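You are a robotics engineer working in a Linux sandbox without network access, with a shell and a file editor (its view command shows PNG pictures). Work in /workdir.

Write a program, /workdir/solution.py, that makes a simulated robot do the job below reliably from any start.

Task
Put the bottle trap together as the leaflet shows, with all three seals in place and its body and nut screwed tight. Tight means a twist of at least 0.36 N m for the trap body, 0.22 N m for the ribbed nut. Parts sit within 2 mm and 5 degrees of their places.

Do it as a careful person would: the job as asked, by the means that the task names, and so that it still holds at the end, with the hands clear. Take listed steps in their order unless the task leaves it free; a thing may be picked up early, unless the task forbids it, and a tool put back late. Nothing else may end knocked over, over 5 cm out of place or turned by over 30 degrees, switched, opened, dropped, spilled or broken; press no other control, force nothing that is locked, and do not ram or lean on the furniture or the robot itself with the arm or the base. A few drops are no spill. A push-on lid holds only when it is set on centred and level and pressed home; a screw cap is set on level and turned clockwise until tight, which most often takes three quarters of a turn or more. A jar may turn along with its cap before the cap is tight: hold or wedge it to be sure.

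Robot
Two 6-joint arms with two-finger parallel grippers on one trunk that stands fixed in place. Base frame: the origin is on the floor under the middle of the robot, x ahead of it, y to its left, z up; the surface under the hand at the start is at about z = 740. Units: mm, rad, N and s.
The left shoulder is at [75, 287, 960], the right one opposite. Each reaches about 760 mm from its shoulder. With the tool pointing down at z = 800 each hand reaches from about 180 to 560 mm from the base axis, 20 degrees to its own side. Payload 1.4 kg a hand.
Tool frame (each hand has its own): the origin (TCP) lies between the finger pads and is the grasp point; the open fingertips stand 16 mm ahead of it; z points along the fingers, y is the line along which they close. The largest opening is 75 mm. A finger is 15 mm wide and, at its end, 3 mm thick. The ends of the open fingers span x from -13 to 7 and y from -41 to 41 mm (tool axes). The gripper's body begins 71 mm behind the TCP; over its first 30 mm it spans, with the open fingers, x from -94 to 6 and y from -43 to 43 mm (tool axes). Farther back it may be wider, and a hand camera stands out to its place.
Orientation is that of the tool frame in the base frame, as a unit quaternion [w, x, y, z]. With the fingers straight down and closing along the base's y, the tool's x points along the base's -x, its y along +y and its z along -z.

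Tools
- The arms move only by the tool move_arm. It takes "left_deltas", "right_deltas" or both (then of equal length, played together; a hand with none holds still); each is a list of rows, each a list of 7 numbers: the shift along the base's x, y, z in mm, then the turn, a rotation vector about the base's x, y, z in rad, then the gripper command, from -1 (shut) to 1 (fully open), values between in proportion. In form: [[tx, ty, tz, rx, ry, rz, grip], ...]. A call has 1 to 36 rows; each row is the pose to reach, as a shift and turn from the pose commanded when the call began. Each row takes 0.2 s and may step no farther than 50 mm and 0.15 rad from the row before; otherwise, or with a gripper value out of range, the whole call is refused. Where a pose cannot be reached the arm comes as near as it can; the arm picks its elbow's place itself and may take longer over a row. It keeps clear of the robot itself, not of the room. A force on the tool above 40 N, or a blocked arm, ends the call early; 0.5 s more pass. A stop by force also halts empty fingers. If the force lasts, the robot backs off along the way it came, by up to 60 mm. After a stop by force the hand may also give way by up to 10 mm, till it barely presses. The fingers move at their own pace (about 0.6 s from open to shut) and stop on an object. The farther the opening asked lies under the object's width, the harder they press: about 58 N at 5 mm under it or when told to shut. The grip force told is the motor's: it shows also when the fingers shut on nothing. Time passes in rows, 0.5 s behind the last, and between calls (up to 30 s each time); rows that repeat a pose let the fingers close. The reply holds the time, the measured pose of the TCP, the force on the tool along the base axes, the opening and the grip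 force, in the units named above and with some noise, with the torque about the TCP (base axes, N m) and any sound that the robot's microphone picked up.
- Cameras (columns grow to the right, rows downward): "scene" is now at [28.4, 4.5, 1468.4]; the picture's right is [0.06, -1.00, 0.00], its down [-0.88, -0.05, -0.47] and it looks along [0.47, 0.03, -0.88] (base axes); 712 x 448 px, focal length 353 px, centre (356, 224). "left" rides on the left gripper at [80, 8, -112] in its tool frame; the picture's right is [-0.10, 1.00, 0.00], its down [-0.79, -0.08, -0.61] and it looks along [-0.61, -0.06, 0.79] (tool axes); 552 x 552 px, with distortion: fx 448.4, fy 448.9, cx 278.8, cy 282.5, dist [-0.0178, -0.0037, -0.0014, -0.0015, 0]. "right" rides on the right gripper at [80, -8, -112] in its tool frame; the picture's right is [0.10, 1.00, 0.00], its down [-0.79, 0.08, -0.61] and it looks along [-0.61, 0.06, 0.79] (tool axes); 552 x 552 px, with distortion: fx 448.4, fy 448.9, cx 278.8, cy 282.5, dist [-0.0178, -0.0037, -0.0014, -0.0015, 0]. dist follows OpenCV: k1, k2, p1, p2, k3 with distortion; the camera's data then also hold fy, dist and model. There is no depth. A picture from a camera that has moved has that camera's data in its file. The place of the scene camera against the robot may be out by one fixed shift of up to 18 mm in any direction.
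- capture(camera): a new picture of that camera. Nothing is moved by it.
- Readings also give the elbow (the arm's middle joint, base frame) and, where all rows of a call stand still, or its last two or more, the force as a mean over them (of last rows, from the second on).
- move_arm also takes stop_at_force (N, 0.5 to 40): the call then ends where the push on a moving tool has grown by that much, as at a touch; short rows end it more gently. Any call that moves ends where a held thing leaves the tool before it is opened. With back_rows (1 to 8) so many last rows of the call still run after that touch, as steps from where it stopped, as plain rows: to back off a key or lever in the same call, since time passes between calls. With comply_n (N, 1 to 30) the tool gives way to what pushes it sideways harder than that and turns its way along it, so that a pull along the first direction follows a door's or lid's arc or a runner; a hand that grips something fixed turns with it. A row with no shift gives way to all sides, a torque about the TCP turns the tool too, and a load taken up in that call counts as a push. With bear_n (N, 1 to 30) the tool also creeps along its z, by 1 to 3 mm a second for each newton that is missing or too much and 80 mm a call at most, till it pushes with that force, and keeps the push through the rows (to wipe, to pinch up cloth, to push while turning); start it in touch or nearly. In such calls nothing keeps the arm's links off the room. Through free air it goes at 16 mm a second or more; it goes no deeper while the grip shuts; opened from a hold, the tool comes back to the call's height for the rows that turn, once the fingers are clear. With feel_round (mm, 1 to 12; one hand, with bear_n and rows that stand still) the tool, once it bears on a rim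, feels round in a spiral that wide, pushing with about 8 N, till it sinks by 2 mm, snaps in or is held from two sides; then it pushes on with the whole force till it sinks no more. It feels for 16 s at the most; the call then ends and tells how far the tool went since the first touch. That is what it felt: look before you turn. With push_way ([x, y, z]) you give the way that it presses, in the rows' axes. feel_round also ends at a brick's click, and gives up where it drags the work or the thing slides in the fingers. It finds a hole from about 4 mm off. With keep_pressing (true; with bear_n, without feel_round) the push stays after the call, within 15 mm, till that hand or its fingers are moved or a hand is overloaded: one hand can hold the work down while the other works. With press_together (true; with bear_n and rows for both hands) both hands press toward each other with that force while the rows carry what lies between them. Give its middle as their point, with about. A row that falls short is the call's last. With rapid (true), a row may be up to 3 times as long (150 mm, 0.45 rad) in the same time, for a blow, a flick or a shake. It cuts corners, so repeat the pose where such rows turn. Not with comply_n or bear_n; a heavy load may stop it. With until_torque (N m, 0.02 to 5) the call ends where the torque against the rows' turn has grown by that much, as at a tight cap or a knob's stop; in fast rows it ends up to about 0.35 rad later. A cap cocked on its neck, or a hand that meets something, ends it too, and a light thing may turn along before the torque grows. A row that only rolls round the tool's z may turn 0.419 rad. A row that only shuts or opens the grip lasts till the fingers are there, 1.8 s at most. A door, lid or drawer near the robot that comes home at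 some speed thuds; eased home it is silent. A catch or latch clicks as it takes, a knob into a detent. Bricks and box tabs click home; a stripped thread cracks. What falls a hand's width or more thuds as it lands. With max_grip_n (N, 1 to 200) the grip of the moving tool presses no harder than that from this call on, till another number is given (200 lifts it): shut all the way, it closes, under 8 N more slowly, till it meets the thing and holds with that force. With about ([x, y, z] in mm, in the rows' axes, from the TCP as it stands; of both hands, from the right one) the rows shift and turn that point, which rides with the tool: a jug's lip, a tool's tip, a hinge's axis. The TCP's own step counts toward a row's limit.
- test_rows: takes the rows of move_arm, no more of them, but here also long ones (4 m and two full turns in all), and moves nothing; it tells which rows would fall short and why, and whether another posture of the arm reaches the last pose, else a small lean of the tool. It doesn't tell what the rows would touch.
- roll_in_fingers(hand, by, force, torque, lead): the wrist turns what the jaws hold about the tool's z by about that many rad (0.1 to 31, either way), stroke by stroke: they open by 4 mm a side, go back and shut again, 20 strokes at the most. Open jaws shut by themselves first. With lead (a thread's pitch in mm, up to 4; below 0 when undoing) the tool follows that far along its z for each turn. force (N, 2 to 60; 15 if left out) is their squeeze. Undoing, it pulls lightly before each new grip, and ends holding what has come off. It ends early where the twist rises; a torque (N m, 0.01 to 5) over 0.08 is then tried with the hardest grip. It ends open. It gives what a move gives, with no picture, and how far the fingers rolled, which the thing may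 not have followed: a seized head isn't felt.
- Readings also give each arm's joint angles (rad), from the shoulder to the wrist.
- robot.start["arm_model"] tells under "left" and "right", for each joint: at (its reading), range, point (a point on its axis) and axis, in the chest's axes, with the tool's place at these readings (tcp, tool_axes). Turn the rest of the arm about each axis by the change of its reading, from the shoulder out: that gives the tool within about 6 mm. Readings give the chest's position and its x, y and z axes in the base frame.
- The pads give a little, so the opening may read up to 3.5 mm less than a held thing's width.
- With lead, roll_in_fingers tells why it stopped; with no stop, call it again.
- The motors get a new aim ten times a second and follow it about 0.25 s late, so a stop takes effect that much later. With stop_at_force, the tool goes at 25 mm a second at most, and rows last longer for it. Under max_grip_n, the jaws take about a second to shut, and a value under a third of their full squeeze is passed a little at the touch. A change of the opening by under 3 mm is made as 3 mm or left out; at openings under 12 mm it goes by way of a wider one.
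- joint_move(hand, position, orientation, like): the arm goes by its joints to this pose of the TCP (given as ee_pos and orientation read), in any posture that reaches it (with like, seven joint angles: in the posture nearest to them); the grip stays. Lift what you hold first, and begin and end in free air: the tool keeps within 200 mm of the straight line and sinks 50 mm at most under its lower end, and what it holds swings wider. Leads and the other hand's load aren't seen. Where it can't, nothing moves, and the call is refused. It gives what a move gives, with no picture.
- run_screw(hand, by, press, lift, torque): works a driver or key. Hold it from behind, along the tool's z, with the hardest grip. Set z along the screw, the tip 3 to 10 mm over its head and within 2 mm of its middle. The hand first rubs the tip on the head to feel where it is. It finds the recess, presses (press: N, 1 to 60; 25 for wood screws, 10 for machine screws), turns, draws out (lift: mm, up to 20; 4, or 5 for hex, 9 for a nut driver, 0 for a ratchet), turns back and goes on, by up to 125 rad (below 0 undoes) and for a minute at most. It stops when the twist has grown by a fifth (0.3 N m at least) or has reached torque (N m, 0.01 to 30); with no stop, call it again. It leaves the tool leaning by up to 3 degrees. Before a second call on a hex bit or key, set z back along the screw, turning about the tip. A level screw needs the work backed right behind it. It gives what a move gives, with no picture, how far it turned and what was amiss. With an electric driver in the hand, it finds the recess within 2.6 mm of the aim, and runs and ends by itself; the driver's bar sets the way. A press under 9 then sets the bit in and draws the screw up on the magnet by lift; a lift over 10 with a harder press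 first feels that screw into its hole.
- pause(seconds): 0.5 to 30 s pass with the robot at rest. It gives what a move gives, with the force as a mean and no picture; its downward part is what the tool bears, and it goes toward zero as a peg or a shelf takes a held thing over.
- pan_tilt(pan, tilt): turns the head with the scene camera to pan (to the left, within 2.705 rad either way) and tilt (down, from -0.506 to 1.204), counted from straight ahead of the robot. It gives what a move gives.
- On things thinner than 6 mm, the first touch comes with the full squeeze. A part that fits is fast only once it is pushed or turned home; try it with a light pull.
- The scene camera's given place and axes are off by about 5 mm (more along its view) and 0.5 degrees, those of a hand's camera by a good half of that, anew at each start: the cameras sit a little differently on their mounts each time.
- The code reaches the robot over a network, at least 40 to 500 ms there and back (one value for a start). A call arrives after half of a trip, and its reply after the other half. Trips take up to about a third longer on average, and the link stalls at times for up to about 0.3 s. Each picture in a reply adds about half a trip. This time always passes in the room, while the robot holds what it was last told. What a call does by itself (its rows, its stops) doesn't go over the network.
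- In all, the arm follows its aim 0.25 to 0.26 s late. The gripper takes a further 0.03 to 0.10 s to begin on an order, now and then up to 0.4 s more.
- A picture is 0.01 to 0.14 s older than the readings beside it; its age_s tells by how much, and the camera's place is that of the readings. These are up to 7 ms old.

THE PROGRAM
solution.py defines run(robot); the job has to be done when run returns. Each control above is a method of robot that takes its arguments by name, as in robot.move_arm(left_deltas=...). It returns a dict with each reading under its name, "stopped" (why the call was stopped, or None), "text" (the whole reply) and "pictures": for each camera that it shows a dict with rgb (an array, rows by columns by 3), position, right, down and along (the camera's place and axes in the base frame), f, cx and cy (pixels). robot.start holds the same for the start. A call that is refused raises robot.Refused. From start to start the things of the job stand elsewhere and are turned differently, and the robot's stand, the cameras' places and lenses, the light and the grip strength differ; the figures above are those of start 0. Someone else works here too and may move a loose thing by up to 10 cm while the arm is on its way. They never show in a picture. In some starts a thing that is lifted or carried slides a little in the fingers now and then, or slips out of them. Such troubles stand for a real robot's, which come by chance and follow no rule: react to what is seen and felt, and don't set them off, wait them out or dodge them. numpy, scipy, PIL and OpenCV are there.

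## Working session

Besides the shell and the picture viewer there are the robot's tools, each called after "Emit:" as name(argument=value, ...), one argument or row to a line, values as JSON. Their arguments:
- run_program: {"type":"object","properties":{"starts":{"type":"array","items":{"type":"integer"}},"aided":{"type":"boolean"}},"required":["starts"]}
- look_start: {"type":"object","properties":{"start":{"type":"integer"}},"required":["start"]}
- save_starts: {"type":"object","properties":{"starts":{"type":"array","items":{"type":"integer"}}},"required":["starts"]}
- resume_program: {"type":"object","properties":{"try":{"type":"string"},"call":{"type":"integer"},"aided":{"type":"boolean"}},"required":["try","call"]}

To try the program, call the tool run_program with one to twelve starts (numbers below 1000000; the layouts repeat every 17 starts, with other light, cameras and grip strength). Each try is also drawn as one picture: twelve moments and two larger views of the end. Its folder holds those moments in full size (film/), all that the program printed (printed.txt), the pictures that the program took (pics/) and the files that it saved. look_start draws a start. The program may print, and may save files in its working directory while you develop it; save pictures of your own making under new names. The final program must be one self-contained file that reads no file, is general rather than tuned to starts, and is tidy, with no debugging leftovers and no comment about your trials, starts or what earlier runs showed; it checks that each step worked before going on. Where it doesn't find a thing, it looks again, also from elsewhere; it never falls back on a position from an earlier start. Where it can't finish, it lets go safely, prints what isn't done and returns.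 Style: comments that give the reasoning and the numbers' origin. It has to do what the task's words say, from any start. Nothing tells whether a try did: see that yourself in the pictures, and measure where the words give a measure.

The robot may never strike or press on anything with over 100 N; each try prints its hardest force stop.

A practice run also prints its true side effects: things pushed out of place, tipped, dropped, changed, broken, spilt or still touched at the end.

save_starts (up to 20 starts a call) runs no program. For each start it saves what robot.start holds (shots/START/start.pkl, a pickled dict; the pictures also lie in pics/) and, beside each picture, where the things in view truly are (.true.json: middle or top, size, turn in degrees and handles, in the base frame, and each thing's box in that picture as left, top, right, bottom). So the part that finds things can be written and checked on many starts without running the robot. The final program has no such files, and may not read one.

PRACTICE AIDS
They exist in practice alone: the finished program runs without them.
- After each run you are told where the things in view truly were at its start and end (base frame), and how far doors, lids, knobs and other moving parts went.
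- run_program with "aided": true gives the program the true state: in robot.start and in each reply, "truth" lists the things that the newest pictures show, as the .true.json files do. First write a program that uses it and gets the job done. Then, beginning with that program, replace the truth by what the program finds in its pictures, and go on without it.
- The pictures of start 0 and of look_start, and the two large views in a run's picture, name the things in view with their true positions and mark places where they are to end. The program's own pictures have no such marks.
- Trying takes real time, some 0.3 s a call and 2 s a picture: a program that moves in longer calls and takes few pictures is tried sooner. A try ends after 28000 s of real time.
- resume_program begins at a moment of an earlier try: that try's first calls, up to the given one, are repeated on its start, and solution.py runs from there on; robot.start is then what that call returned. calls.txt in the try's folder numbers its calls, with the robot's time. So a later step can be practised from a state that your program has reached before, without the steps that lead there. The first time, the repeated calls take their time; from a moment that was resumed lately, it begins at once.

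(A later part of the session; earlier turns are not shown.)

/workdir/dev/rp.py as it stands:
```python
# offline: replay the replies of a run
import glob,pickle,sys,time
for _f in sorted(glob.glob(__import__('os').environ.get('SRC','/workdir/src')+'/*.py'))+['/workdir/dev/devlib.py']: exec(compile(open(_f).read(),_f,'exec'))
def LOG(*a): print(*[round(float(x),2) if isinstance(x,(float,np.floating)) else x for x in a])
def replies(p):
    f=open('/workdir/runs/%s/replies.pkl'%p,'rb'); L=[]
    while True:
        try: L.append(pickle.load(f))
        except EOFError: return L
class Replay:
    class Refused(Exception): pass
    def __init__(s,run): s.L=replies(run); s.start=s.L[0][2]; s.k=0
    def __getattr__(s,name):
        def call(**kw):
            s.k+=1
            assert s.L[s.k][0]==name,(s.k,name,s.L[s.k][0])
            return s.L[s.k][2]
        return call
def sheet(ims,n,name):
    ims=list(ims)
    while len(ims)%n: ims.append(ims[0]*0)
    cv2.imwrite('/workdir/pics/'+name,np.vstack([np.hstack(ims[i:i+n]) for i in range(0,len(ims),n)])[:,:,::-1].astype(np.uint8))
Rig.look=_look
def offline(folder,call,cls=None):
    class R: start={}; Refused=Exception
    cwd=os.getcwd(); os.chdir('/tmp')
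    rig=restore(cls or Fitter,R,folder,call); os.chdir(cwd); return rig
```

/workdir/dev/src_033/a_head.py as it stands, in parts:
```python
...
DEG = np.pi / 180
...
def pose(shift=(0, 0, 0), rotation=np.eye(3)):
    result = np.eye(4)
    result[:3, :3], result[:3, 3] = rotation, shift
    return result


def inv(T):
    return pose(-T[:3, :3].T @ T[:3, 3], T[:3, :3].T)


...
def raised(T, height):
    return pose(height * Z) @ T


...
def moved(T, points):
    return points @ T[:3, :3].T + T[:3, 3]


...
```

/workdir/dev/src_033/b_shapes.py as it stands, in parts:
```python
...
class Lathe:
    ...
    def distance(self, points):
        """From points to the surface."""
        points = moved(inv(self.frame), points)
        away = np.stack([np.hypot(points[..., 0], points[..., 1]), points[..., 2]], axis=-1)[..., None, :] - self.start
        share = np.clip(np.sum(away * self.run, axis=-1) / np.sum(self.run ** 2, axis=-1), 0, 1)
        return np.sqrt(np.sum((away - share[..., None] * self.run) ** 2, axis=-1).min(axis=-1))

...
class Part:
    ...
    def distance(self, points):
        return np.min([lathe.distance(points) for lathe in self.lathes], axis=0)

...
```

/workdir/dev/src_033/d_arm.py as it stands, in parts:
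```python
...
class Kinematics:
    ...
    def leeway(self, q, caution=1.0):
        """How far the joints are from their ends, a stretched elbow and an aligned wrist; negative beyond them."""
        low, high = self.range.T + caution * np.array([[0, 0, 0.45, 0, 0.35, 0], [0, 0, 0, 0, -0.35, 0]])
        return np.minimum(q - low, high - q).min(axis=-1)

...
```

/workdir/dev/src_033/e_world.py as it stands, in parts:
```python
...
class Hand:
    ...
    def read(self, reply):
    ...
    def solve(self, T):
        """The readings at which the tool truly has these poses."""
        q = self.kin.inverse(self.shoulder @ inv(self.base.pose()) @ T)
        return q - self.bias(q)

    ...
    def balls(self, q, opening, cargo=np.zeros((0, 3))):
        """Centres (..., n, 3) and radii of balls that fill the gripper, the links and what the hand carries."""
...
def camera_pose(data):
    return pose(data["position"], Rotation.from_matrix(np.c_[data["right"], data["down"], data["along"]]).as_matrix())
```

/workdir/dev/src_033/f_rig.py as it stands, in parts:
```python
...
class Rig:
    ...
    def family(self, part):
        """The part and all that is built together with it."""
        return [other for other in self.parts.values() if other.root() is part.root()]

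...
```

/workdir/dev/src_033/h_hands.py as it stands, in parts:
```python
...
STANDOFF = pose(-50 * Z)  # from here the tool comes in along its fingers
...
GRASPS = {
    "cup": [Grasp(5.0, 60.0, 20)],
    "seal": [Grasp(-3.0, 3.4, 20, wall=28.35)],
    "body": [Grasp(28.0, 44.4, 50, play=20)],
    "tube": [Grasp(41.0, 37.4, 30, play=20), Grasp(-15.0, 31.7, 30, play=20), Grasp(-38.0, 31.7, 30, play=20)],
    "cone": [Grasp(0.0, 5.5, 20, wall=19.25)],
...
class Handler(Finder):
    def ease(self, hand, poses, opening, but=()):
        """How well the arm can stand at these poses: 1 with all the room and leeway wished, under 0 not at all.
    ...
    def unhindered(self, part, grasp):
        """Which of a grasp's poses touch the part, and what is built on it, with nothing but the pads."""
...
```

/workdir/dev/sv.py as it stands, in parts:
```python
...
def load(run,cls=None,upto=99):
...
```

View /workdir/pics/a.png

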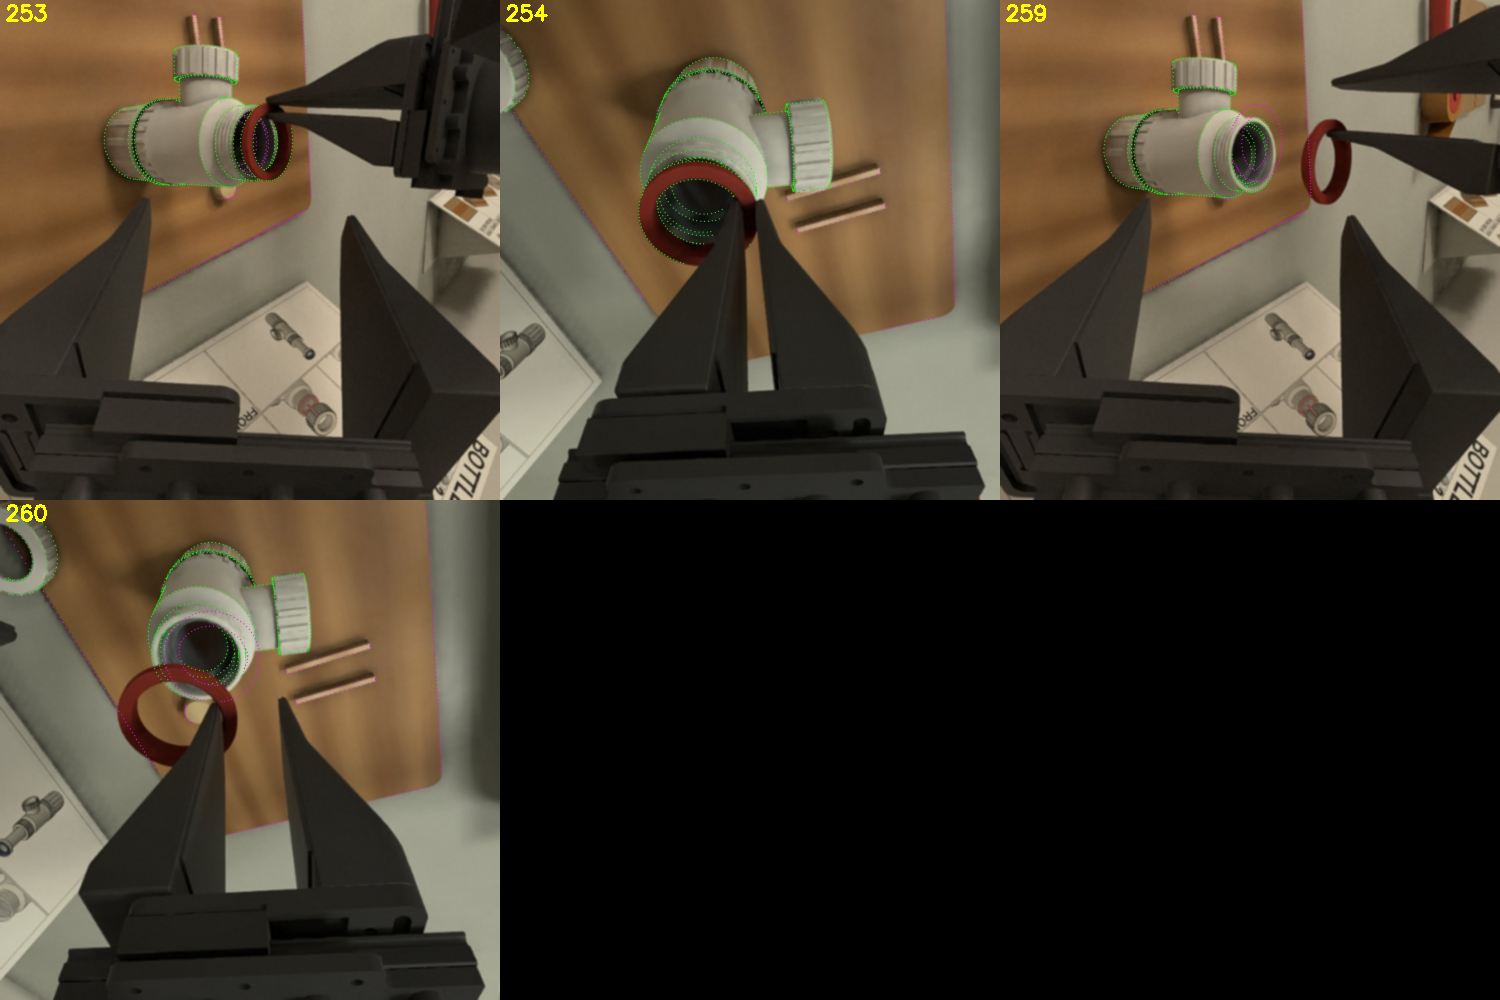

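View /workdir/runs/033_start50/film.png

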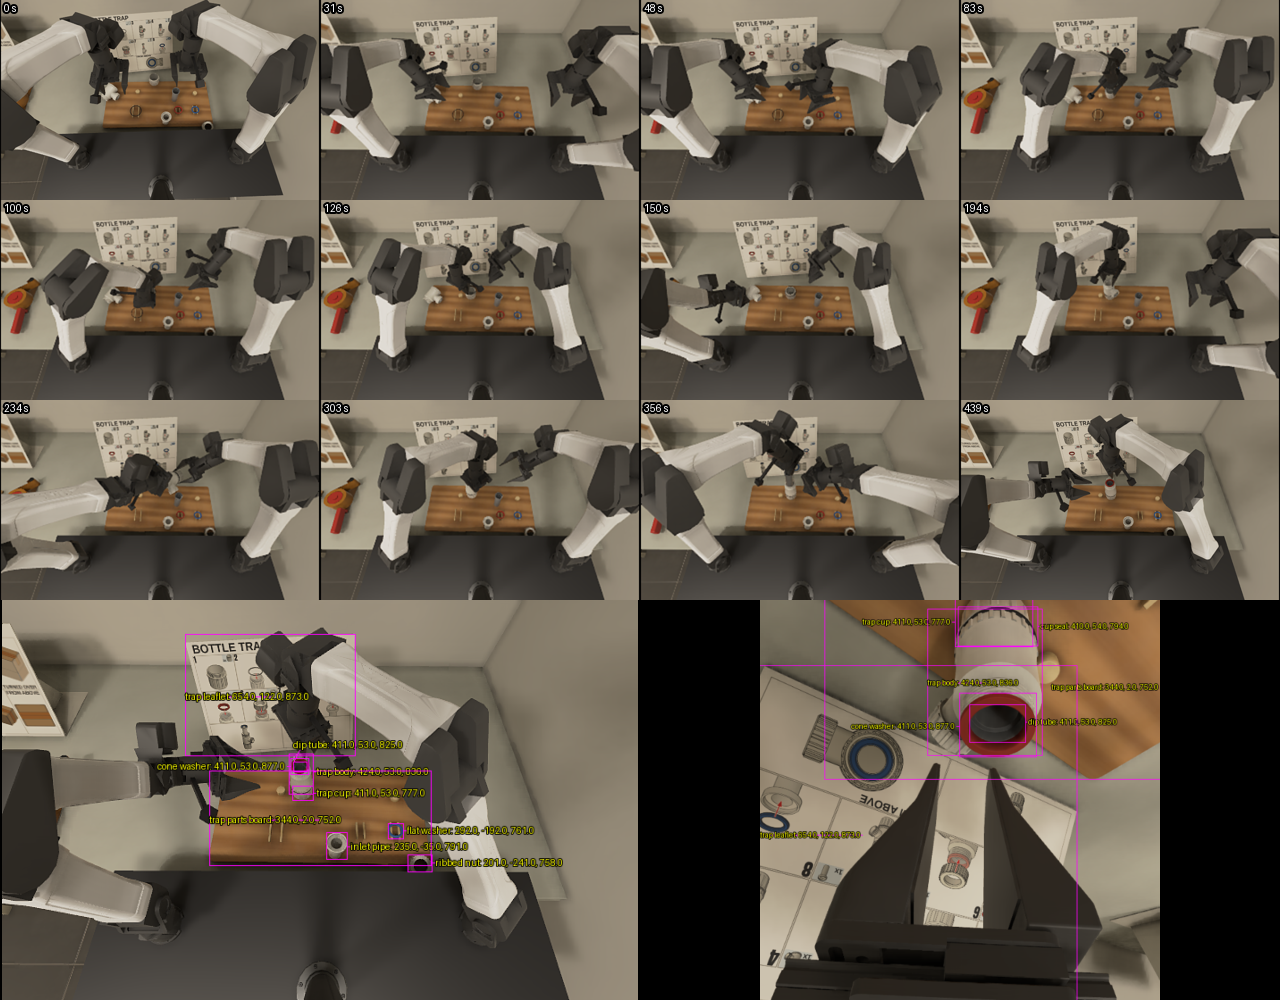

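```bash
cd /workdir; cat src/d_arm.py; cat src/e_world.py
```

```text
# ---------------------------------------------------------------------------------------------------------------
# The arms' kinematics.

DOWN = np.diag([-1.0, 1.0, -1.0])  # fingers straight down, closing along the base's y
JOINTS = [0, 1, 3, 4, 5, 6]        # the readings list seven joints; the third does not exist


class Kinematics:
    """A turret, three parallel pitch joints, and two wrist joints whose axes meet in a hub."""
    SQUARE = np.array([0, 0, 1, 1, 1, 0]) * np.pi / 2  # here all axes lie along the base's and the tool is DOWN

    def __init__(self, model, chest):
        self.range = np.array(model["range"])[JOINTS]
        self.at, self.points = np.array(model["at"])[JOINTS], np.array(model["point"])[JOINTS] + chest
        self.axes, self.tool = unit(np.array(model["axis"])[JOINTS]), pose(np.add(model["tcp"], chest))
        tool, points, axes = self.forward(self.SQUARE)
        # Keep the model in its square posture, without the rounding errors that would spoil the inverse.
        self.at, self.points, self.axes, self.tool = self.SQUARE, points, axes.round(), pose(tool[:3, 3], DOWN)
        self.points[:, 1] = self.tool[1, 3] = points[:, 1].mean()
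        self.points[5, 2] = points[4, 2]
        self.signs = self.axes.sum(axis=1)

    def forward(self, q):
        """Tool poses, joint points and joint axes for joint angles (..., 6)."""
        change = (np.asarray(q) - self.at)[..., None, None]
        cross = np.cross(np.eye(3), self.axes[:, None])
        turns = np.eye(3) + np.sin(change) * cross + (1 - np.cos(change)) * (cross @ cross)
        links = np.zeros(turns.shape[:-2] + (4, 4))
        links[..., :3, :3], links[..., 3, 3] = turns, 1
        links[..., :3, 3] = self.points - (turns @ self.points[..., None])[..., 0]
        for k in range(1, 6):
            links[..., k, :, :] = links[..., k - 1, :, :] @ links[..., k, :, :]
        points = (links[..., :3, :3] @ self.points[..., None])[..., 0] + links[..., :3, 3]
        return links[..., 5, :, :] @ self.tool, points, (links[..., :3, :3] @ self.axes[..., None])[..., 0]

    def inverse(self, T):
        """Joint angles (elbow up) for tool poses (..., 4, 4); out of reach, the elbow is beyond its range."""
        turret, shoulder, elbow, wrist, _, hub = self.points
        R = T[..., :3, :3] @ DOWN
        out = T[..., :3, 3] + R @ (hub - self.tool[:3, 3]) - turret
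        yaw = np.arctan2(out[..., 1], out[..., 0])
        c, s = np.cos(yaw)[..., None], np.sin(yaw)[..., None]
        ahead, aside = c * R[..., 0, :] + s * R[..., 1, :], c * R[..., 1, :] - s * R[..., 0, :]
        pitch = np.arctan2(ahead[..., 2], R[..., 2, 2])
        lean, roll = -np.arcsin(np.clip(aside[..., 2], -1, 1)), np.arctan2(aside[..., 0], aside[..., 1])
        # In the arm's plane a vector is the complex number z + ix, and a pitch turns it by that angle.
        upper, fore, neck, start = (v[2] + 1j * v[0] for v in (elbow - shoulder, wrist - elbow, wrist - hub,
                                                               shoulder - turret))
        span = out[..., 2] + 1j * np.hypot(out[..., 0], out[..., 1]) + neck * np.exp(1j * pitch) - start
        bend = np.arccos(np.clip((abs(span) ** 2 - abs(upper) ** 2 - abs(fore) ** 2) / (2 * abs(upper * fore)), -1, 1))
        second = bend - np.angle(fore / upper)
        first = np.angle(span / (upper + fore * np.exp(1j * second)))
        q = self.SQUARE + self.signs * np.stack([yaw, first, second, pitch - first - second, lean, roll], axis=-1)
        q[..., 2] = np.where(bend > 0, q[..., 2], -1)
        return q

    def leeway(self, q, caution=1.0):
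        """How far the joints are from their ends, a stretched elbow and an aligned wrist; negative beyond them."""
        low, high = self.range.T + caution * np.array([[0, 0, 0.45, 0, 0.35, 0], [0, 0, 0, 0, -0.35, 0]])
        return np.minimum(q - low, high - q).min(axis=-1)

    def jacobian(self, q):
        """The tool's shift and turn (base axes) per turn of each joint."""
        tool, points, axes = self.forward(q)
        return np.concatenate([np.cross(axes, tool[..., None, :3, 3] - points), axes], axis=-1).swapaxes(-1, -2)

    def weight(self, q):
        """Roughly the torque (N m) of the arm's weight on each joint: 15 N at the elbow, 10 at wrist and hand."""
        tool, points, axes = self.forward(q)
        masses = [(points[..., 2, :], [0, 15, 0, 0, 0, 0]), (points[..., 3, :], [0, 10, 10, 0, 0, 0]),
                  (points[..., 5, :] + 60 * tool[..., :3, 2], [0, 10, 10, 10, 10, 0])]
        return sum(np.sum(np.cross(at[..., None, :] - points, -Z) * axes, axis=-1) * load for at, load in masses) / 1000


def gripper_balls(opening):
    """Balls (x, y, z, radius) in tool axes that fill the fingers, the gripper's body and the camera."""
    rows = [(14.5, 1.5, (-5.5, 0, 5.5)), (7, 2.2, (-11, -3, 5)), (-3, 3, (-20, -8, 4)), (-13, 4, (-27, -12, 3)),
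            (-25, 6, (-34, -16, 1)), (-38, 9, (-42, -22, -2)), (-54, 14, (-35, -7)), (-58, 10, (-84, -60))]
    fingers = [(x, side * (opening / 2 + r), z, r) for side in (1, -1) for z, r, xs in rows for x in xs]
    body = [(x, y, -82, 22) for x in (-72, -44, -16) for y in (-28, 0, 28)] + [(-44, 0, z, 33) for z in (-110, -140)]
    camera = [(x, 0, -125, 14) for x in (5, 30, 55)] + [(86, 0, -120, 27)]
    return np.array(fingers + body + camera, float)


# ---------------------------------------------------------------------------------------------------------------
# Where everything truly is. The arms' readings are off by degrees, so one Kalman filter learns the errors of the
# joints and of the cameras' mounts together with the places of the things, from every picture that is taken.

class Filter:
    SIZE = 160

    def __init__(self):
        self.cov, self.used, self.members = np.zeros((self.SIZE, self.SIZE)), 0, []

    def enrol(self, member, spread):
        slot = slice(self.used, self.used + len(spread))
        self.used, self.cov[slot, slot] = slot.stop, spread
        self.members.append(member)
        return slot

    def relative(self, frame, reference):
        """The frame's pose in the reference's axes, and its nudge per error of the state."""
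        T = inv(reference.pose()) @ frame.pose()
        return T, frame.rate() - adjoint(inv(T)) @ reference.rate()

    def expect(self, frame, reference):
        T, rate = self.relative(frame, reference)
        return T, rate @ self.cov @ rate.T

    def observe(self, frame, reference, seen, info, pull=0, floor=0):
        """Take in that the frame is at pose seen in the reference's axes, with this information matrix."""
        T, rate = self.relative(frame, reference)
        shared = self.cov @ rate.T
        gain = shared @ np.linalg.inv(np.eye(6) + info @ (rate @ shared + floor))
        change = gain @ (info @ gap(T, seen) + pull)
        self.cov -= gain @ info @ shared.T
        self.cov = (self.cov + self.cov.T) / 2
        for member in self.members:
            member.correct(change[member.slot])


class Ground:
    """The base frame."""

    def pose(self):
        return np.eye(4)

    def rate(self):
        return np.zeros((6, Filter.SIZE))


GROUND = Ground()


class Frame:
    """A pose in a parent's axes, whose error is part of the filter's state."""

    def __init__(self, world, parent, local, spread):
        self.world, self.parent, self.local = world, parent, local
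        self.slot = world.enrol(self, spread)

    def pose(self):
        return self.parent.pose() @ self.local

    def rate(self):
        rate = adjoint(inv(self.local)) @ self.parent.rate()
        rate[:, self.slot] += np.eye(6)
        return rate

    def correct(self, change):
        self.local = self.local @ nudge(change)

    def doubt(self, spread):
        self.world.cov[self.slot, self.slot] += spread

    def reset(self, parent, local, spread):
        """Forget what was known."""
        self.parent, self.local = parent, local
        self.world.cov[self.slot] = self.world.cov[:, self.slot] = 0
        self.doubt(spread)

    def hang(self, parent, spread):
        """From now on it moves with another parent; it may have shifted by spread in the change."""
        change = np.eye(Filter.SIZE)
        self.local, change[self.slot] = self.world.relative(self, parent)
        self.parent, self.world.cov = parent, change @ self.world.cov @ change.T
        self.doubt(spread)


class Thing(Frame):
    def __init__(self, world, name, shape):
        super().__init__(world, GROUND, np.eye(4), np.zeros((6, 6)))
        self.name, self.shape = name, shape
        self.found = self.standing = False   # standing: it has been set upright on the board and left there
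        self.misses, self.lost_at = 0, None  # pictures in a row that should have shown it; where it was last

    def root(self):
        """The thing that this one is built on."""
        return self.parent.root() if isinstance(self.parent, Thing) else self

    @property
    def known(self):
        return self.root().found


class Hand:
    """An arm as the frame of its tool: true joint angle = reading + offset + drift + play + sag."""
    # Sizes in degrees, from fits to pictures of the board: fixed offsets, errors that change slowly with the
    # posture, backlash, and sag per N m.
    OFFSET, DRIFT, PLAY = (1.0, 1.0, 1.0, 2.0, 2.5, 3.5), (0.1, 0.1, 0.1, 0.2, 0.2, 0.2), (0.05, 0.04, 0.05, 0.1, 0.1, 0.1)
    SAG = (0, 0.1, 0.15, 0.7, 0.7, 0)
    STIFFNESS = np.array([80.0, 80, 80, 10, 10, 10])  # of the motors' control, N m per rad, measured by pressing
    FRICTION = np.array([0.03, 0.28, 0.15, 0.1, 0.08, 0.1]) * DEG  # how far a joint trails its aim, from step tests

    def __init__(self, world, name, start):
        self.world, self.name, self.side = world, name, 1 if name == "left" else -1
        self.kin = Kinematics(start["arm_model"][name], np.array(start["chest position"]))
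        self.shoulder = pose(self.kin.points[1])
        self.base = Frame(world, GROUND, self.shoulder, spread_of(6, 1.0))
        self.errors = np.zeros(24)
        self.sigmas = np.r_[self.OFFSET, self.DRIFT, self.PLAY, self.SAG] * DEG
        self.slot = world.enrol(self, np.diag(self.sigmas ** 2))
        self.q = self.angles(start)
        self.aim, self.grip = self.q, 1.0  # as last commanded
        self.load, self.width = None, 0.0  # the part in its fingers, and their opening when they took it
        self.way = np.zeros(6)             # which way each joint last turned
        self.read(start)
        # The camera's given place is off by about 2.5 mm and 0.3 degrees, as the task says.
        self.eye = Frame(world, self, inv(self.kin.forward(self.q)[0]) @ camera_pose(start["pictures"][name]),
                         spread_of(2.7, 0.25))

    def angles(self, reply):
        """The joint angles behind the tool's pose, which is read more finely than they are."""
        w, x, y, z = reply[self.name + "_orientation"]
        return self.kin.inverse(pose(reply[self.name + "_ee_pos"], Rotation.from_quat([x, y, z, w]).as_matrix()))

    def read(self, reply):
        q = self.angles(reply)
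        # A move lets part of the drift and the play be forgotten, over some 0.5 rad and 1 degree.
        way = np.maximum(np.abs(q - self.q) - 0.1 * DEG, 0)
        keep = np.ones(Filter.SIZE)
        keep[self.slot][6:18] = np.exp(-np.r_[np.full(6, np.linalg.norm(way) / 0.5), way / DEG])
        self.world.cov *= np.outer(keep, keep)
        self.world.cov[self.slot, self.slot] += np.diag(self.sigmas ** 2 * (1 - keep[self.slot] ** 2))
        self.errors *= keep[self.slot]
        self.q, self.opening = q, reply[self.name + "_grip_width"]
        self.force = np.array(reply.get(self.name + "_mean force", reply[self.name + "_ft_force"]))
        self.moment = np.array(reply[self.name + "_moment"])
        self.tool = None

    def holds(self):
        return self.opening > self.width / 2

    def correct(self, change):
        self.errors, self.tool = self.errors + change, None

    def bias(self, q):
        return self.errors[:18].reshape(3, 6).sum(axis=0) + self.errors[18:] * self.kin.weight(q)

    def pose(self):
        if self.tool is None:
            self.tool = self.poses(self.q)
        return self.tool

    def poses(self, q):
        """The tool's true poses at these readings."""
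        return self.base.pose() @ inv(self.shoulder) @ self.kin.forward(q + self.bias(q))[0]

    def solve(self, T):
        """The readings at which the tool truly has these poses."""
        q = self.kin.inverse(self.shoulder @ inv(self.base.pose()) @ T)
        return q - self.bias(q)

    def rate(self):
        q = self.q + self.bias(self.q)
        rate = adjoint(inv(self.pose()) @ self.base.pose()) @ self.base.rate()
        joints = np.kron(np.eye(2), self.kin.forward(q)[0][:3, :3].T) @ self.kin.jacobian(q)
        rate[:, self.slot] += np.hstack([joints] * 3 + [joints * self.kin.weight(q)])
        return rate

    def balls(self, q, opening, cargo=np.zeros((0, 3))):
        """Centres (..., n, 3) and radii of balls that fill the gripper, the links and what the hand carries."""
        tool, points, _ = self.kin.forward(q + self.bias(q))
        own = np.vstack([np.c_[cargo, np.zeros(len(cargo))], gripper_balls(opening)])
        elbow, wrist, motor, hub = (points[..., k, None, :] for k in (2, 3, 4, 5))
        share = np.linspace(0, 1, 6)[:, None]
        centres = [own[:, :3] @ tool[..., :3, :3].swapaxes(-1, -2) + tool[..., None, :3, 3], hub, motor,
                   wrist + share * (elbow - wrist)]
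        radii = np.r_[own[:, 3], 38, 42, 48, 45, 45, 48, 55, 60]
        return moved(self.base.pose() @ inv(self.shoulder), np.concatenate(centres, axis=-2)), radii

    def hulls(self):
        """Sets of points whose hulls cover the arm as it stands."""
        centres, radii = self.balls(self.q, self.opening)
        centres, radii = np.vstack([centres, self.shoulder[:3, 3]]), np.r_[radii, 50]
        cube = unit(np.array(np.meshgrid(*[(-1, 0, 1)] * 3), float).reshape(3, -1).T)
        chains = [(-15, -14, -9), (-13, -11), (-10,), (-9, -8, -7), (-7, -2), (-2, -1)]
        return ([moved(self.pose(), points) for points in Fingers(self.opening).corners()],
                [np.vstack([centres[k] + radii[k] * cube for k in chain]) for chain in chains])


def camera_pose(data):
    return pose(data["position"], Rotation.from_matrix(np.c_[data["right"], data["down"], data["along"]]).as_matrix())
```

```bash
cd /workdir; cat > dev/t70.py <<'EOF'
exec(open('/workdir/dev/rp.py').read())
for run,cp,name in (('033_start50',239,'nut'),('033_start54',410,'pipe')):
    rig=offline(run,cp); part=rig.parts[name]; print(name,part.pose())
    for hand in rig.hands:
      for gi,grasp in enumerate(GRASPS[name]):
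        free=rig.unhindered(part,grasp); P=part.pose()@grasp.poses; fam=rig.family(part)
        q=hand.solve(P); lee=hand.kin.leeway(q)
        e0=rig.ease(hand,raised(P,3),grasp.opening,fam); e1=rig.ease(hand,P@STANDOFF,grasp.opening,fam); e2=rig.ease(hand,raised(P,25),grasp.opening,fam)
        e=np.where(free&(lee>0),e0,-99)
        print(hand.name,gi,'free',free.sum(),'reach',(free&(lee>0)).sum())
        for k in np.argsort(-e.ravel())[:6]:
            i=np.unravel_index(k,e.shape)
            c,r=hand.balls(q[i],grasp.opening); d=rig.distance(c,fam)-r; j=d.argmin()
            print('   tilt',grasp.tilts[i[0]]/DEG,'z',P[i][:3,2]*10,'y',P[i][:3,1]*10,'x',P[i][:3,0]*10,'lee %.2f'%lee[i],'e %.2f %.2f %.2f'%(e0[i],e1[i],e2[i]),'ball',c[j],r[j],'d %.1f'%d[j])
EOF
python dev/t70.py
```

```text
nut [[  -0.4    0.9   -0.3  203.8]
 [  -0.9   -0.4    0.  -248.4]
 [  -0.1    0.3    0.9  756.1]
 [   0.     0.     0.     1. ]]
left 0 free 576 reach 62
   tilt [45.] z [-2.9 -4.4 -8.5] y [-5.7  7.9 -2.1] x [-7.7 -4.3  4.8] lee 0.29 e -0.54 0.78 0.47 ball [ 172.4 -228.8  912.6] 27.0 d -9.2
   tilt [30.] z [-0.8 -3.1 -9.5] y [-5.7  7.9 -2.1] x [-8.2 -5.2  2.4] lee 0.24 e -0.93 0.04 -0.12 ball [ 141.4 -253.4  904. ] 27.0 d -18.0
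   tilt [30.] z [-1.4 -2.  -9.7] y [-3.6  9.2 -1.4] x [-9.2 -3.3  2. ] lee 0.16 e -0.95 0.32 0.05 ball [ 140.2 -251.1  903.6] 27.0 d -18.4
   tilt [60.] z [-4.8 -5.3 -7. ] y [-5.7  7.9 -2.1] x [-6.7 -3.   6.8] lee 0.33 e -1.20 0.34 0.19 ball [ 265.2 -153.3  742. ] 10.0 d -18.0
   tilt [-75.] z [-6.3 -5.9 -5. ] y [ 5.7 -7.9  2.1] x [ 5.2  1.5 -8.4] lee 0.18 e -1.21 -0.20 -0.51 ball [ 328.8 -159.2  753.1] 27.0 d -23.9
   tilt [-60.] z [-5.8 -3.4 -7.4] y [ 3.6 -9.2  1.4] x [ 7.3  1.9 -6.6] lee 0.13 e -1.27 0.04 -1.27 ball [ 163.9 -201.5  860.3] 10.0 d -16.1
right 0 free 576 reach 132
   tilt [60.] z [-5.8  3.3 -7.5] y [3.6 9.2 1.2] x [-7.3  2.   6.5] lee 0.70 e 0.00 1.00 1.00 ball [ 286.3 -326.9  751. ] 10.0 d 1.0
   tilt [45.] z [-4.2  0.9 -9.1] y [1.2 9.9 0.4] x [-9.   1.   4.2] lee 0.71 e -0.37 1.00 0.60 ball [ 177.9 -251.3  915. ] 27.0 d -5.5
   tilt [45.] z [-4.2 -1.  -9. ] y [-1.2  9.9 -0.5] x [-9.  -0.9  4.2] lee 0.75 e -0.38 1.00 0.60 ball [ 177.9 -243.4  914.9] 27.0 d -5.6
   tilt [45.] z [-3.7  2.7 -8.9] y [3.6 9.2 1.2] x [-8.6  2.7  4.4] lee 0.65 e -0.43 1.00 0.56 ball [ 176.  -258.9  914.3] 27.0 d -6.8
   tilt [45.] z [-3.7 -2.8 -8.9] y [-3.6  9.2 -1.4] x [-8.6 -2.7  4.4] lee 0.79 e -0.43 1.00 0.55 ball [ 176.  -235.7  914.2] 27.0 d -6.9
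   tilt [60.] z [-6.4  1.1 -7.6] y [1.2 9.9 0.4] x [-7.6  0.7  6.4] lee 0.65 e -0.44 1.00 0.60 ball [ 313.7 -218.7  760.2] 10.0 d -3.1
pipe [[ -0.    0.   -1.  194. ]
 [ -1.    0.    0.  -39.1]
 [  0.    1.    0.  755.6]
 [  0.    0.    0.    1. ]]
left 0 free 504 reach 95
   tilt [90.] z [-0.1 -5.2 -8.6] y [-0.   8.6 -5.2] x [-10.    0.    0.1] lee 0.61 e -5.76 -5.58 -5.76 ball [ 74.6  28.1 867.5] 27.0 d -54.5
   tilt [90.] z [-0.1 -2.8 -9.6] y [ 0.   9.6 -2.8] x [-10.    0.    0.1] lee 0.86 e -5.79 -5.59 -5.79 ball [ 74.6  -2.7 881. ] 27.0 d -42.4
   tilt [90.] z [-0.1 -7.2 -6.9] y [-0.1  6.9 -7.2] x [-10.    0.    0.1] lee 0.43 e -5.80 -5.63 -5.80 ball [ 74.4  54.4 846.5] 27.0 d -75.5
   tilt [90.] z [ -0.1  -0.2 -10. ] y [ 0.  10.  -0.2] x [-10.    0.    0.1] lee 0.93 e -5.82 -5.63 -5.82 ball [ 74.5 -36.  886.1] 27.0 d -41.0
   tilt [90.] z [-0.1 -8.8 -4.8] y [-0.1  4.8 -8.8] x [-10.    0.    0.1] lee 0.11 e -5.83 -5.69 -5.83 ball [ 74.2  74.4 819.4] 27.0 d -102.6
   tilt [90.] z [-0.1  2.4 -9.7] y [0.1 9.7 2.4] x [-10.    0.    0.1] lee 0.58 e -5.85 -5.68 -5.84 ball [ 74.3 -69.5 882.3] 27.0 d -39.7
left 1 free 384 reach 55
   tilt [150.] z [-8.7 -2.5 -4.2] y [-0.   8.6 -5.2] x [-4.9  4.5  7.5] lee 0.00 e -0.00 -1.18 -0.08 ball [293.8 -29.  702.3] 10.0 d -47.7
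   tilt [120.] z [-5.1 -0.1 -8.6] y [ 0.  10.  -0.2] x [-8.6  0.1  5.1] lee 0.50 e -0.35 0.74 0.47 ball [186.3 -36.  910.5] 27.0 d -4.5
   tilt [120.] z [-5.1  2.1 -8.3] y [0.1 9.7 2.4] x [-8.6 -1.2  5. ] lee 0.18 e -0.50 -0.19 0.29 ball [186.1 -76.1 906. ] 27.0 d -7.5
   tilt [120.] z [-5.1 -2.4 -8.3] y [ 0.   9.6 -2.8] x [-8.6  1.4  4.9] lee 0.60 e -0.53 -0.49 -0.08 ball [186.4   3.9 904.4] 27.0 d -8.1
   tilt [105.] z [-2.7 -0.2 -9.6] y [ 0.  10.  -0.2] x [-9.6  0.1  2.7] lee 0.74 e -0.94 1.00 0.01 ball [147.5 -36.  903.1] 27.0 d -18.9
   tilt [105.] z [-2.7  2.3 -9.3] y [0.1 9.7 2.4] x [-9.6 -0.6  2.6] lee 0.38 e -1.13 0.77 -0.17 ball [147.3 -74.1 898.8] 27.0 d -23.2
right 0 free 504 reach 114
   tilt [90.] z [-0.1  2.4 -9.7] y [0.1 9.7 2.4] x [-10.    0.    0.1] lee 0.60 e -5.80 -5.63 -5.80 ball [ 74.3 -69.7 882.3] 27.0 d -39.7
   tilt [90.] z [-0.1  4.8 -8.8] y [0.1 8.8 4.8] x [-10.    0.    0.1] lee 0.38 e -5.82 -5.70 -5.82 ball [  74.  -101.   870.1] 27.0 d -51.9
   tilt [90.] z [ -0.1  -0.2 -10. ] y [ 0.  10.  -0.2] x [-10.    0.    0.1] lee 0.86 e -5.83 -5.64 -5.83 ball [ 74.5 -36.2 886.1] 27.0 d -40.8
   tilt [90.] z [-0.1 -2.8 -9.6] y [ 0.   9.6 -2.8] x [-10.    0.    0.1] lee 0.77 e -5.85 -5.65 -5.85 ball [ 74.6  -2.9 881. ] 27.0 d -42.4
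   tilt [90.] z [-0.1  6.9 -7.2] y [0.1 7.2 6.9] x [-10.    0.    0.1] lee 0.21 e -5.85 -5.78 -5.85 ball [  73.6 -128.1  850.1] 27.0 d -71.9
   tilt [90.] z [-0.1 -5.2 -8.6] y [-0.   8.6 -5.2] x [-10.    0.    0.1] lee 0.44 e -5.87 -5.67 -5.86 ball [ 74.5  28.  867.6] 27.0 d -54.4
right 1 free 384 reach 65
   tilt [-105.] z [-2.7 -7.  -6.7] y [ 0.1 -6.9  7.2] x [ 9.6 -1.9 -1.9] lee 0.00 e -0.02 -1.02 -0.20 ball [132.3  48.2 790.5] 10.0 d -47.7
   tilt [120.] z [-5.1  2.1 -8.3] y [0.1 9.7 2.4] x [-8.6 -1.2  5. ] lee 0.66 e -0.50 0.53 0.21 ball [186.  -76.2 906. ] 27.0 d -7.6
   tilt [120.] z [-5.1 -0.1 -8.6] y [ 0.  10.  -0.2] x [-8.6  0.1  5.1] lee 0.66 e -0.75 -0.64 -0.68 ball [346.8 -10.9 868.4] 42.0 d -14.2
   tilt [105.] z [-2.7 -0.2 -9.6] y [ 0.  10.  -0.2] x [-9.6  0.1  2.7] lee 0.88 e -0.94 1.00 0.02 ball [147.4 -36.1 903.1] 27.0 d -18.9
   tilt [120.] z [-5.1  4.2 -7.5] y [0.1 8.8 4.8] x [-8.6 -2.4  4.5] lee 0.48 e -1.05 0.89 -0.27 ball [ 185.7 -113.8  891.3] 27.0 d -11.3
   tilt [105.] z [-2.7  2.3 -9.3] y [0.1 9.7 2.4] x [-9.6 -0.6  2.6] lee 0.81 e -1.13 0.77 -0.17 ball [147.2 -74.2 898.8] 27.0 d -23.2
```

```bash
cd /workdir; cat > dev/t71.py <<'EOF'
exec(open('/workdir/dev/rp.py').read())
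best=[]
for run in sorted(os.listdir('runs'))[-16:]:
    try: L=replies(run)
    except Exception as e: continue
    for n,(name,kw,r) in enumerate(L):
        for cam,d in r.get('pictures',{}).items():
            if cam=='scene' or name!='capture': continue
            T=camera_pose(d); c=0
            pts=np.array([(170,y,885) for y in range(-400,401,20)],float)
            p=moved(inv(T),pts); uv=d['f']*p[:,:2]/p[:,2:]+[d['cx'],d['cy']]
            c=((p[:,2]>30)&(uv>20).all(1)&(uv[:,0]<530)&(uv[:,1]<400)).sum()
            if c>3 and T[0,3]>200: best.append(((T[2,3]-885)/(T[0,3]-170),run,n,cam,d))
    best=sorted(best,key=lambda b:b[0])[:12]
    del L
for b in best: print(b[:4],b[4]['position'])
pickle.dump(best,open('/tmp/plate.pkl','wb'))
ims=[np.clip(b[4]['rgb']*2.0,0,255) for b in best[:6]]
sheet(ims,3,'a.png')
EOF
python dev/t71.py; cat dev/dry.py
```

```text
(np.float64(-0.2748457847840989), '032_start48', 25, 'right') [ 315.9 -276.8  844.9]
(np.float64(-0.23450704225352081), '032_start48', 29, 'right') [ 312.  -261.3  851.7]
(np.float64(-0.16566866267465094), '033_start58', 262, 'right') [ 270.2 -170.7  868.4]
(np.float64(-0.12394366197183114), '032_start48', 23, 'right') [ 312.  -295.1  867.4]
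(np.float64(-0.0636507101525514), '032_start49', 331, 'right') [ 360.1 -110.5  872.9]
(np.float64(-0.04954321855235426), '033_start57', 105, 'right') [ 454.6 -283.4  870.9]
(np.float64(-0.04954321855235426), '033_start57', 107, 'right') [ 454.6 -283.4  870.9]
(np.float64(-0.041930937279774406), '033_start57', 58, 'right') [ 453.8 -283.4  873.1]
(np.float64(-0.04191616766467058), '033_start57', 62, 'right') [ 453.9 -283.4  873.1]
(np.float64(-0.04190140845070415), '033_start57', 67, 'right') [ 454.  -283.3  873.1]
(np.float64(-0.03719825880490692), '032_start40', 51, 'right') [ 422.7 -233.8  875.6]
(np.float64(-0.036787974683544125), '032_start40', 58, 'right') [ 422.8 -233.5  875.7]
# dry run: kinematic robot, perfect sensing.  dry.py layout[f] ...
exec(open('/workdir/dev/rp.py').read())
import json
CP={0:('027_start17',27),2:('027_start19',17),3:('027_start20',31),6:('027_start23',28),7:('027_start24',40),8:('027_start25',11),14:('027_start31',17),15:('027_start32',15),16:('027_start33',24)}
class Bot:
    class Refused(Exception): pass
    def __init__(s,rig):
        s.rig=rig; s.cmd={h.name:h.kin.forward(h.aim)[0] for h in rig.hands}; s.open={h.name:h.opening for h in rig.hands}; s.t=0; s.n=0; s.t0=time.time(); s.truth={}; s.width=0; s.worst=[]
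    def reply(s):
        r=dict(stopped=None,text='')
        for h,T in s.cmd.items():
            x,y,z,w=Rotation.from_matrix(T[:3,:3]).as_quat()
            r.update({h+'_ee_pos':T[:3,3],h+'_orientation':[w,x,y,z],h+'_grip_width':s.open[h],h+'_ft_force':[0,0,0],h+'_moment':[0,0,0],h+'_finger_force':0})
        return r
    def move_arm(s,**kw):
        s.n+=1
        for hand in s.rig.hands:
            h=hand.name
            if h+'_deltas' in kw:
                rows=np.array(kw[h+'_deltas']); assert len(rows)<=36
                d=np.diff(np.vstack([np.zeros(7),rows]),axis=0)
                assert np.linalg.norm(d[:,:3],axis=1).max()<=50
                Rs=[np.eye(3)]+[turn(r[3:6]) for r in rows]
                assert max(np.linalg.norm(turn_of(b@a.T)) for a,b in zip(Rs,Rs[1:]))<.15
                T=s.cmd[h]; s.cmd[h]=pose(T[:3,3]+rows[-1,:3],Rs[-1]@T[:3,:3]); n=len(rows)
                g=37.5*(rows[-1,6]+1); s.open[h]=g if g>0 else s.width if 'max_grip_n' in kw else s.open[h]
                q=hand.kin.inverse(s.cmd[h]); a=s.rig.apart(hand,q)
                if a<10 and not any(x.load is s.rig.cup for x in s.rig.hands) and s.rig.other(hand).load is None or a<-3: say(s.rig,'   !! arms',a)
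                if hand.kin.leeway(q)<-.01: say(s.rig,'   !! leeway',hand.kin.leeway(q))
        s.t+=n*.2+1.1
        return s.reply()
    def pause(s,**kw): return s.reply()
class Dry(Fitter):
    def look(s,camera,*things): s.robot.n+=1; return {p:.7 for p in s.parts.values()}
    def picture(s,camera):
        class P: eye=s.eyes[camera]
        return P
    def measure(s,*a,**k): return .7
    def find_outlet(s,p): pass
    def clasp(s,hand,part,grasp,force): s.robot.width=grasp.width; super().clasp(hand,part,grasp,force)
    def seated(s,hand,part):
        s.kk=getattr(s,'kk',0)+1; part.hang(GROUND,0); s.unchecked.discard(part.name)
        if os.environ.get('STROKE') and GRASPS[part.name][0].wall and s.kk%2:
            a=s.kk*2.4; d=np.array([np.cos(a),np.sin(a),0])
            part.local=s.base(part).pose()@pose((STEPS[part.name].mouths[0]+STEPS[part.name].rest)/2*Z,turn(d*10*DEG)); return False
        s.kk+=s.kk%2; return True
    def blockers(s,*a): return []
    def wind(s,hand,part):
        super().wind(hand,part); s.k=getattr(s,'k',0)+1; return s.k%2==0
    def lower_end(s,part): return super().lower_end(part)[0],1.0*(part.name in('tube','pipe'))
    def watch(s,hand,target,then=(),eye=None):
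        q=s.other(hand).q; o=(eye or hand.eye).pose()[:3,3]-target; t0=time.time(); super().watch(hand,target,then,eye); e=s.other(hand).eye.pose()[:3,3]-target
        say(s,'watch','again' if eye else '','%.1fs'%(time.time()-t0),'moved' if np.abs(q-s.other(hand).q).max()>1e-3 else 'STAYED','dist %.0f slant %.0f apart %.0f'%(np.linalg.norm(e),angle_between(e,Z)/DEG,angle_between(e*[1,1,0],o*[1,1,0])/DEG))
class M: quality=.5
match=lambda *a,**k:M
Hand.FRICTION=np.zeros(6)
def world(k,flip=False):
    if k in CP: rig=offline(*CP[k],cls=Dry)
    else:
        st=pickle.load(open(f'/workdir/shots/{k}/start.pkl','rb'))
        class R: start=st
        rig=Dry(R); T={}
        for f in glob.glob(f'/workdir/shots/{k}/pics/*.true.json'):
            for t in json.load(open(f))['things']:
                if t['name'] in NAMES: T[NAMES[t['name']]]=t
        for n,t in T.items():
            th=rig.board if n=='board' else rig.parts[n]; P=truepose(n,t)
            if flip and abs(P[2,2])<.5: P=P@pose(rotation=turn(X*np.pi))
            th.reset(GROUND,P,spread_of(1,1)); th.found=True
        rig.leaflet.reset(GROUND,rig.board.pose()@pose((0,235,-10)),spread_of(1,1)); rig.leaflet.found=True
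    for h in rig.hands: h.aim=h.q; h.trim=np.zeros(6)
    rig.robot=Bot(rig); return rig
_say=say
QUIET=('close in','clasp','held','looks','align','lower','wind','tight','lifted','set down','carry')
Rig.log=lambda rig,*a: None if a[0] in QUIET else _say(rig,*a)
def dry(rig):
    tr=0
    while rig.undone() and tr<2:
        try: rig.advance()
        except Stuck as e: tr+=1; say(rig,'TROUBLE',e)
    try: rig.finish()
    except Stuck as e: say(rig,'TROUBLE',e)
    say(rig,'END',rig.undone())
if __name__=='__main__':
    for a in sys.argv[1:]:
        print('#### layout',a); dry(world(int(a.rstrip('f')),a.endswith('f')))
```

View /workdir/pics/a.png

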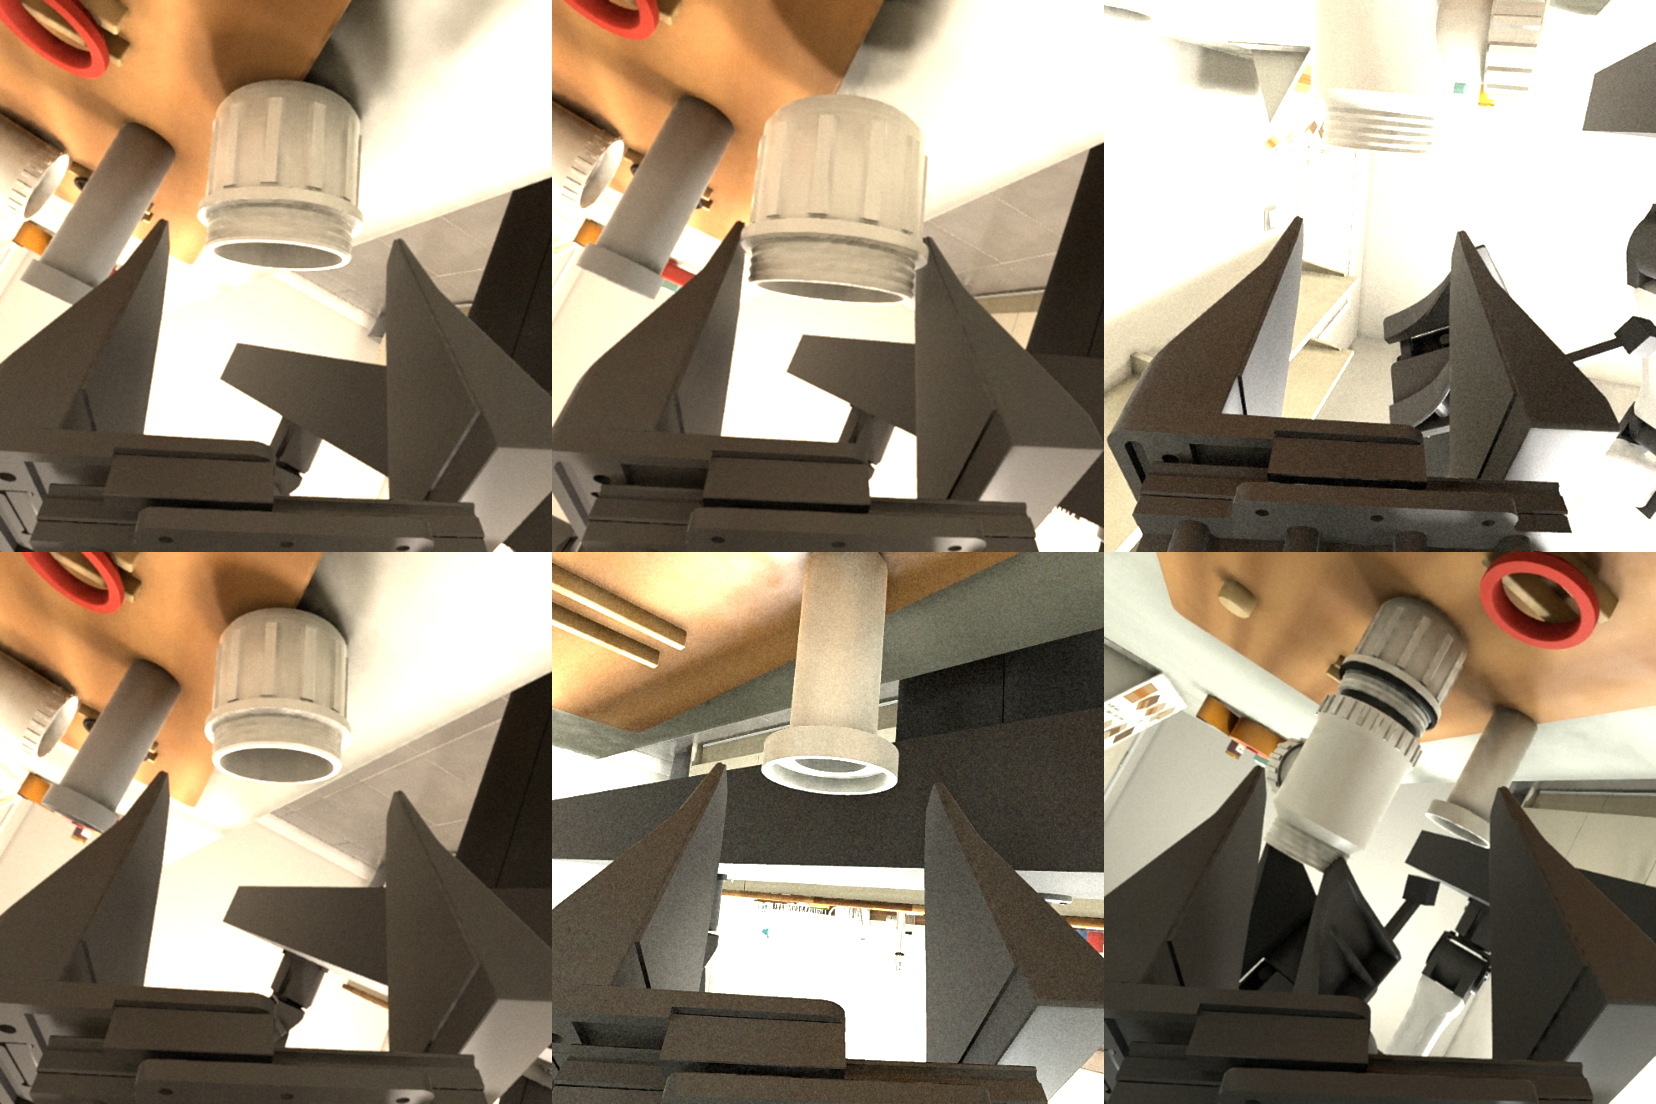

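```bash
cd /workdir; ls shots | tr '\n' ' '; echo; python - <<'EOF'
import json,glob
for k in sorted(map(int,__import__('os').listdir('/workdir/shots')),key=lambda k:(k%17,k)):
    T={}
    for f in glob.glob(f'/workdir/shots/{k}/pics/*.true.json'):
        for t in json.load(open(f))['things']: T[t['name']]=t
    b=T.get('trap parts board'); print(k%17,k,b and (b['centre'],b['yaw']), min((t['centre'][0],n) for n,t in T.items()))
EOF
for d in runs/03[23]_*; do python - "$d" <<'EOF'
import pickle,sys
s=pickle.load(open(sys.argv[1]+'/start.pkl','rb'))
b=[t for t in s.get('truth',[]) if t['name']=='trap parts board']
k=int(sys.argv[1].split('start')[1]); print(k%17,k,b and (b[0]['centre'],b[0]['yaw']))
EOF
done
```

```text
0 1 10 11 12 13 14 15 16 2 3 4 5 6 7 8 9 
0 0 ([434.0, 66.0, 752.0], -85.0) (275.0, 'inlet pipe')
1 1 ([345.0, -24.0, 752.0], -84.0) (234.0, 'dip tube')
2 2 ([355.0, 135.0, 752.0], -96.0) (285.0, 'flat washer')
3 3 ([396.0, 60.0, 752.0], -90.0) (204.0, 'inlet pipe')
4 4 ([451.0, 81.0, 752.0], -94.0) (316.0, 'ribbed nut')
5 5 ([411.0, -39.0, 752.0], -87.0) (322.0, 'inlet pipe')
6 6 ([449.0, -32.0, 752.0], -93.0) (323.0, 'inlet pipe')
7 7 ([395.0, -42.0, 752.0], -92.0) (208.0, 'dip tube')
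8 8 ([334.0, -110.0, 752.0], -90.0) (206.0, 'inlet pipe')
9 9 ([431.0, -25.0, 752.0], -84.0) (371.0, 'cup seal')
10 10 ([379.0, 112.0, 752.0], -86.0) (307.0, 'dip tube')
11 11 ([481.0, 114.0, 752.0], -93.0) (332.0, 'trap body')
12 12 ([454.0, 14.0, 752.0], -82.0) (338.0, 'ribbed nut')
13 13 ([450.0, 96.0, 752.0], -92.0) (393.0, 'flat washer')
14 14 ([442.0, -10.0, 752.0], -87.0) (301.0, 'trap cup')
15 15 ([334.0, -6.0, 752.0], -83.0) (219.0, 'dip tube')
16 16 ([344.0, 2.0, 752.0], -91.0) (201.0, 'ribbed nut')
0 34 ([434.0, 65.0, 752.0], -85.0)
3 37 ([396.0, 60.0, 752.0], -90.0)
6 40 ([449.0, -32.0, 752.0], -93.0)
8 42 ([334.0, -110.0, 752.0], -90.0)
10 44 ([379.0, 112.0, 752.0], -86.0)
11 45 ([481.0, 114.0, 752.0], -93.0)
14 48 ([442.0, -10.0, 752.0], -87.0)
15 49 ([334.0, -6.0, 752.0], -83.0)
16 50 ([344.0, 2.0, 752.0], -91.0)
0 51 ([434.0, 66.0, 752.0], -85.0)
1 52 ([345.0, -24.0, 752.0], -84.0)
3 54 ([396.0, 60.0, 752.0], -90.0)
5 56 ([411.0, -38.0, 752.0], -87.0)
6 57 ([449.0, -32.0, 752.0], -93.0)
7 58 ([395.0, -42.0, 752.0], -92.0)
10 61 ([379.0, 112.0, 752.0], -86.0)
```

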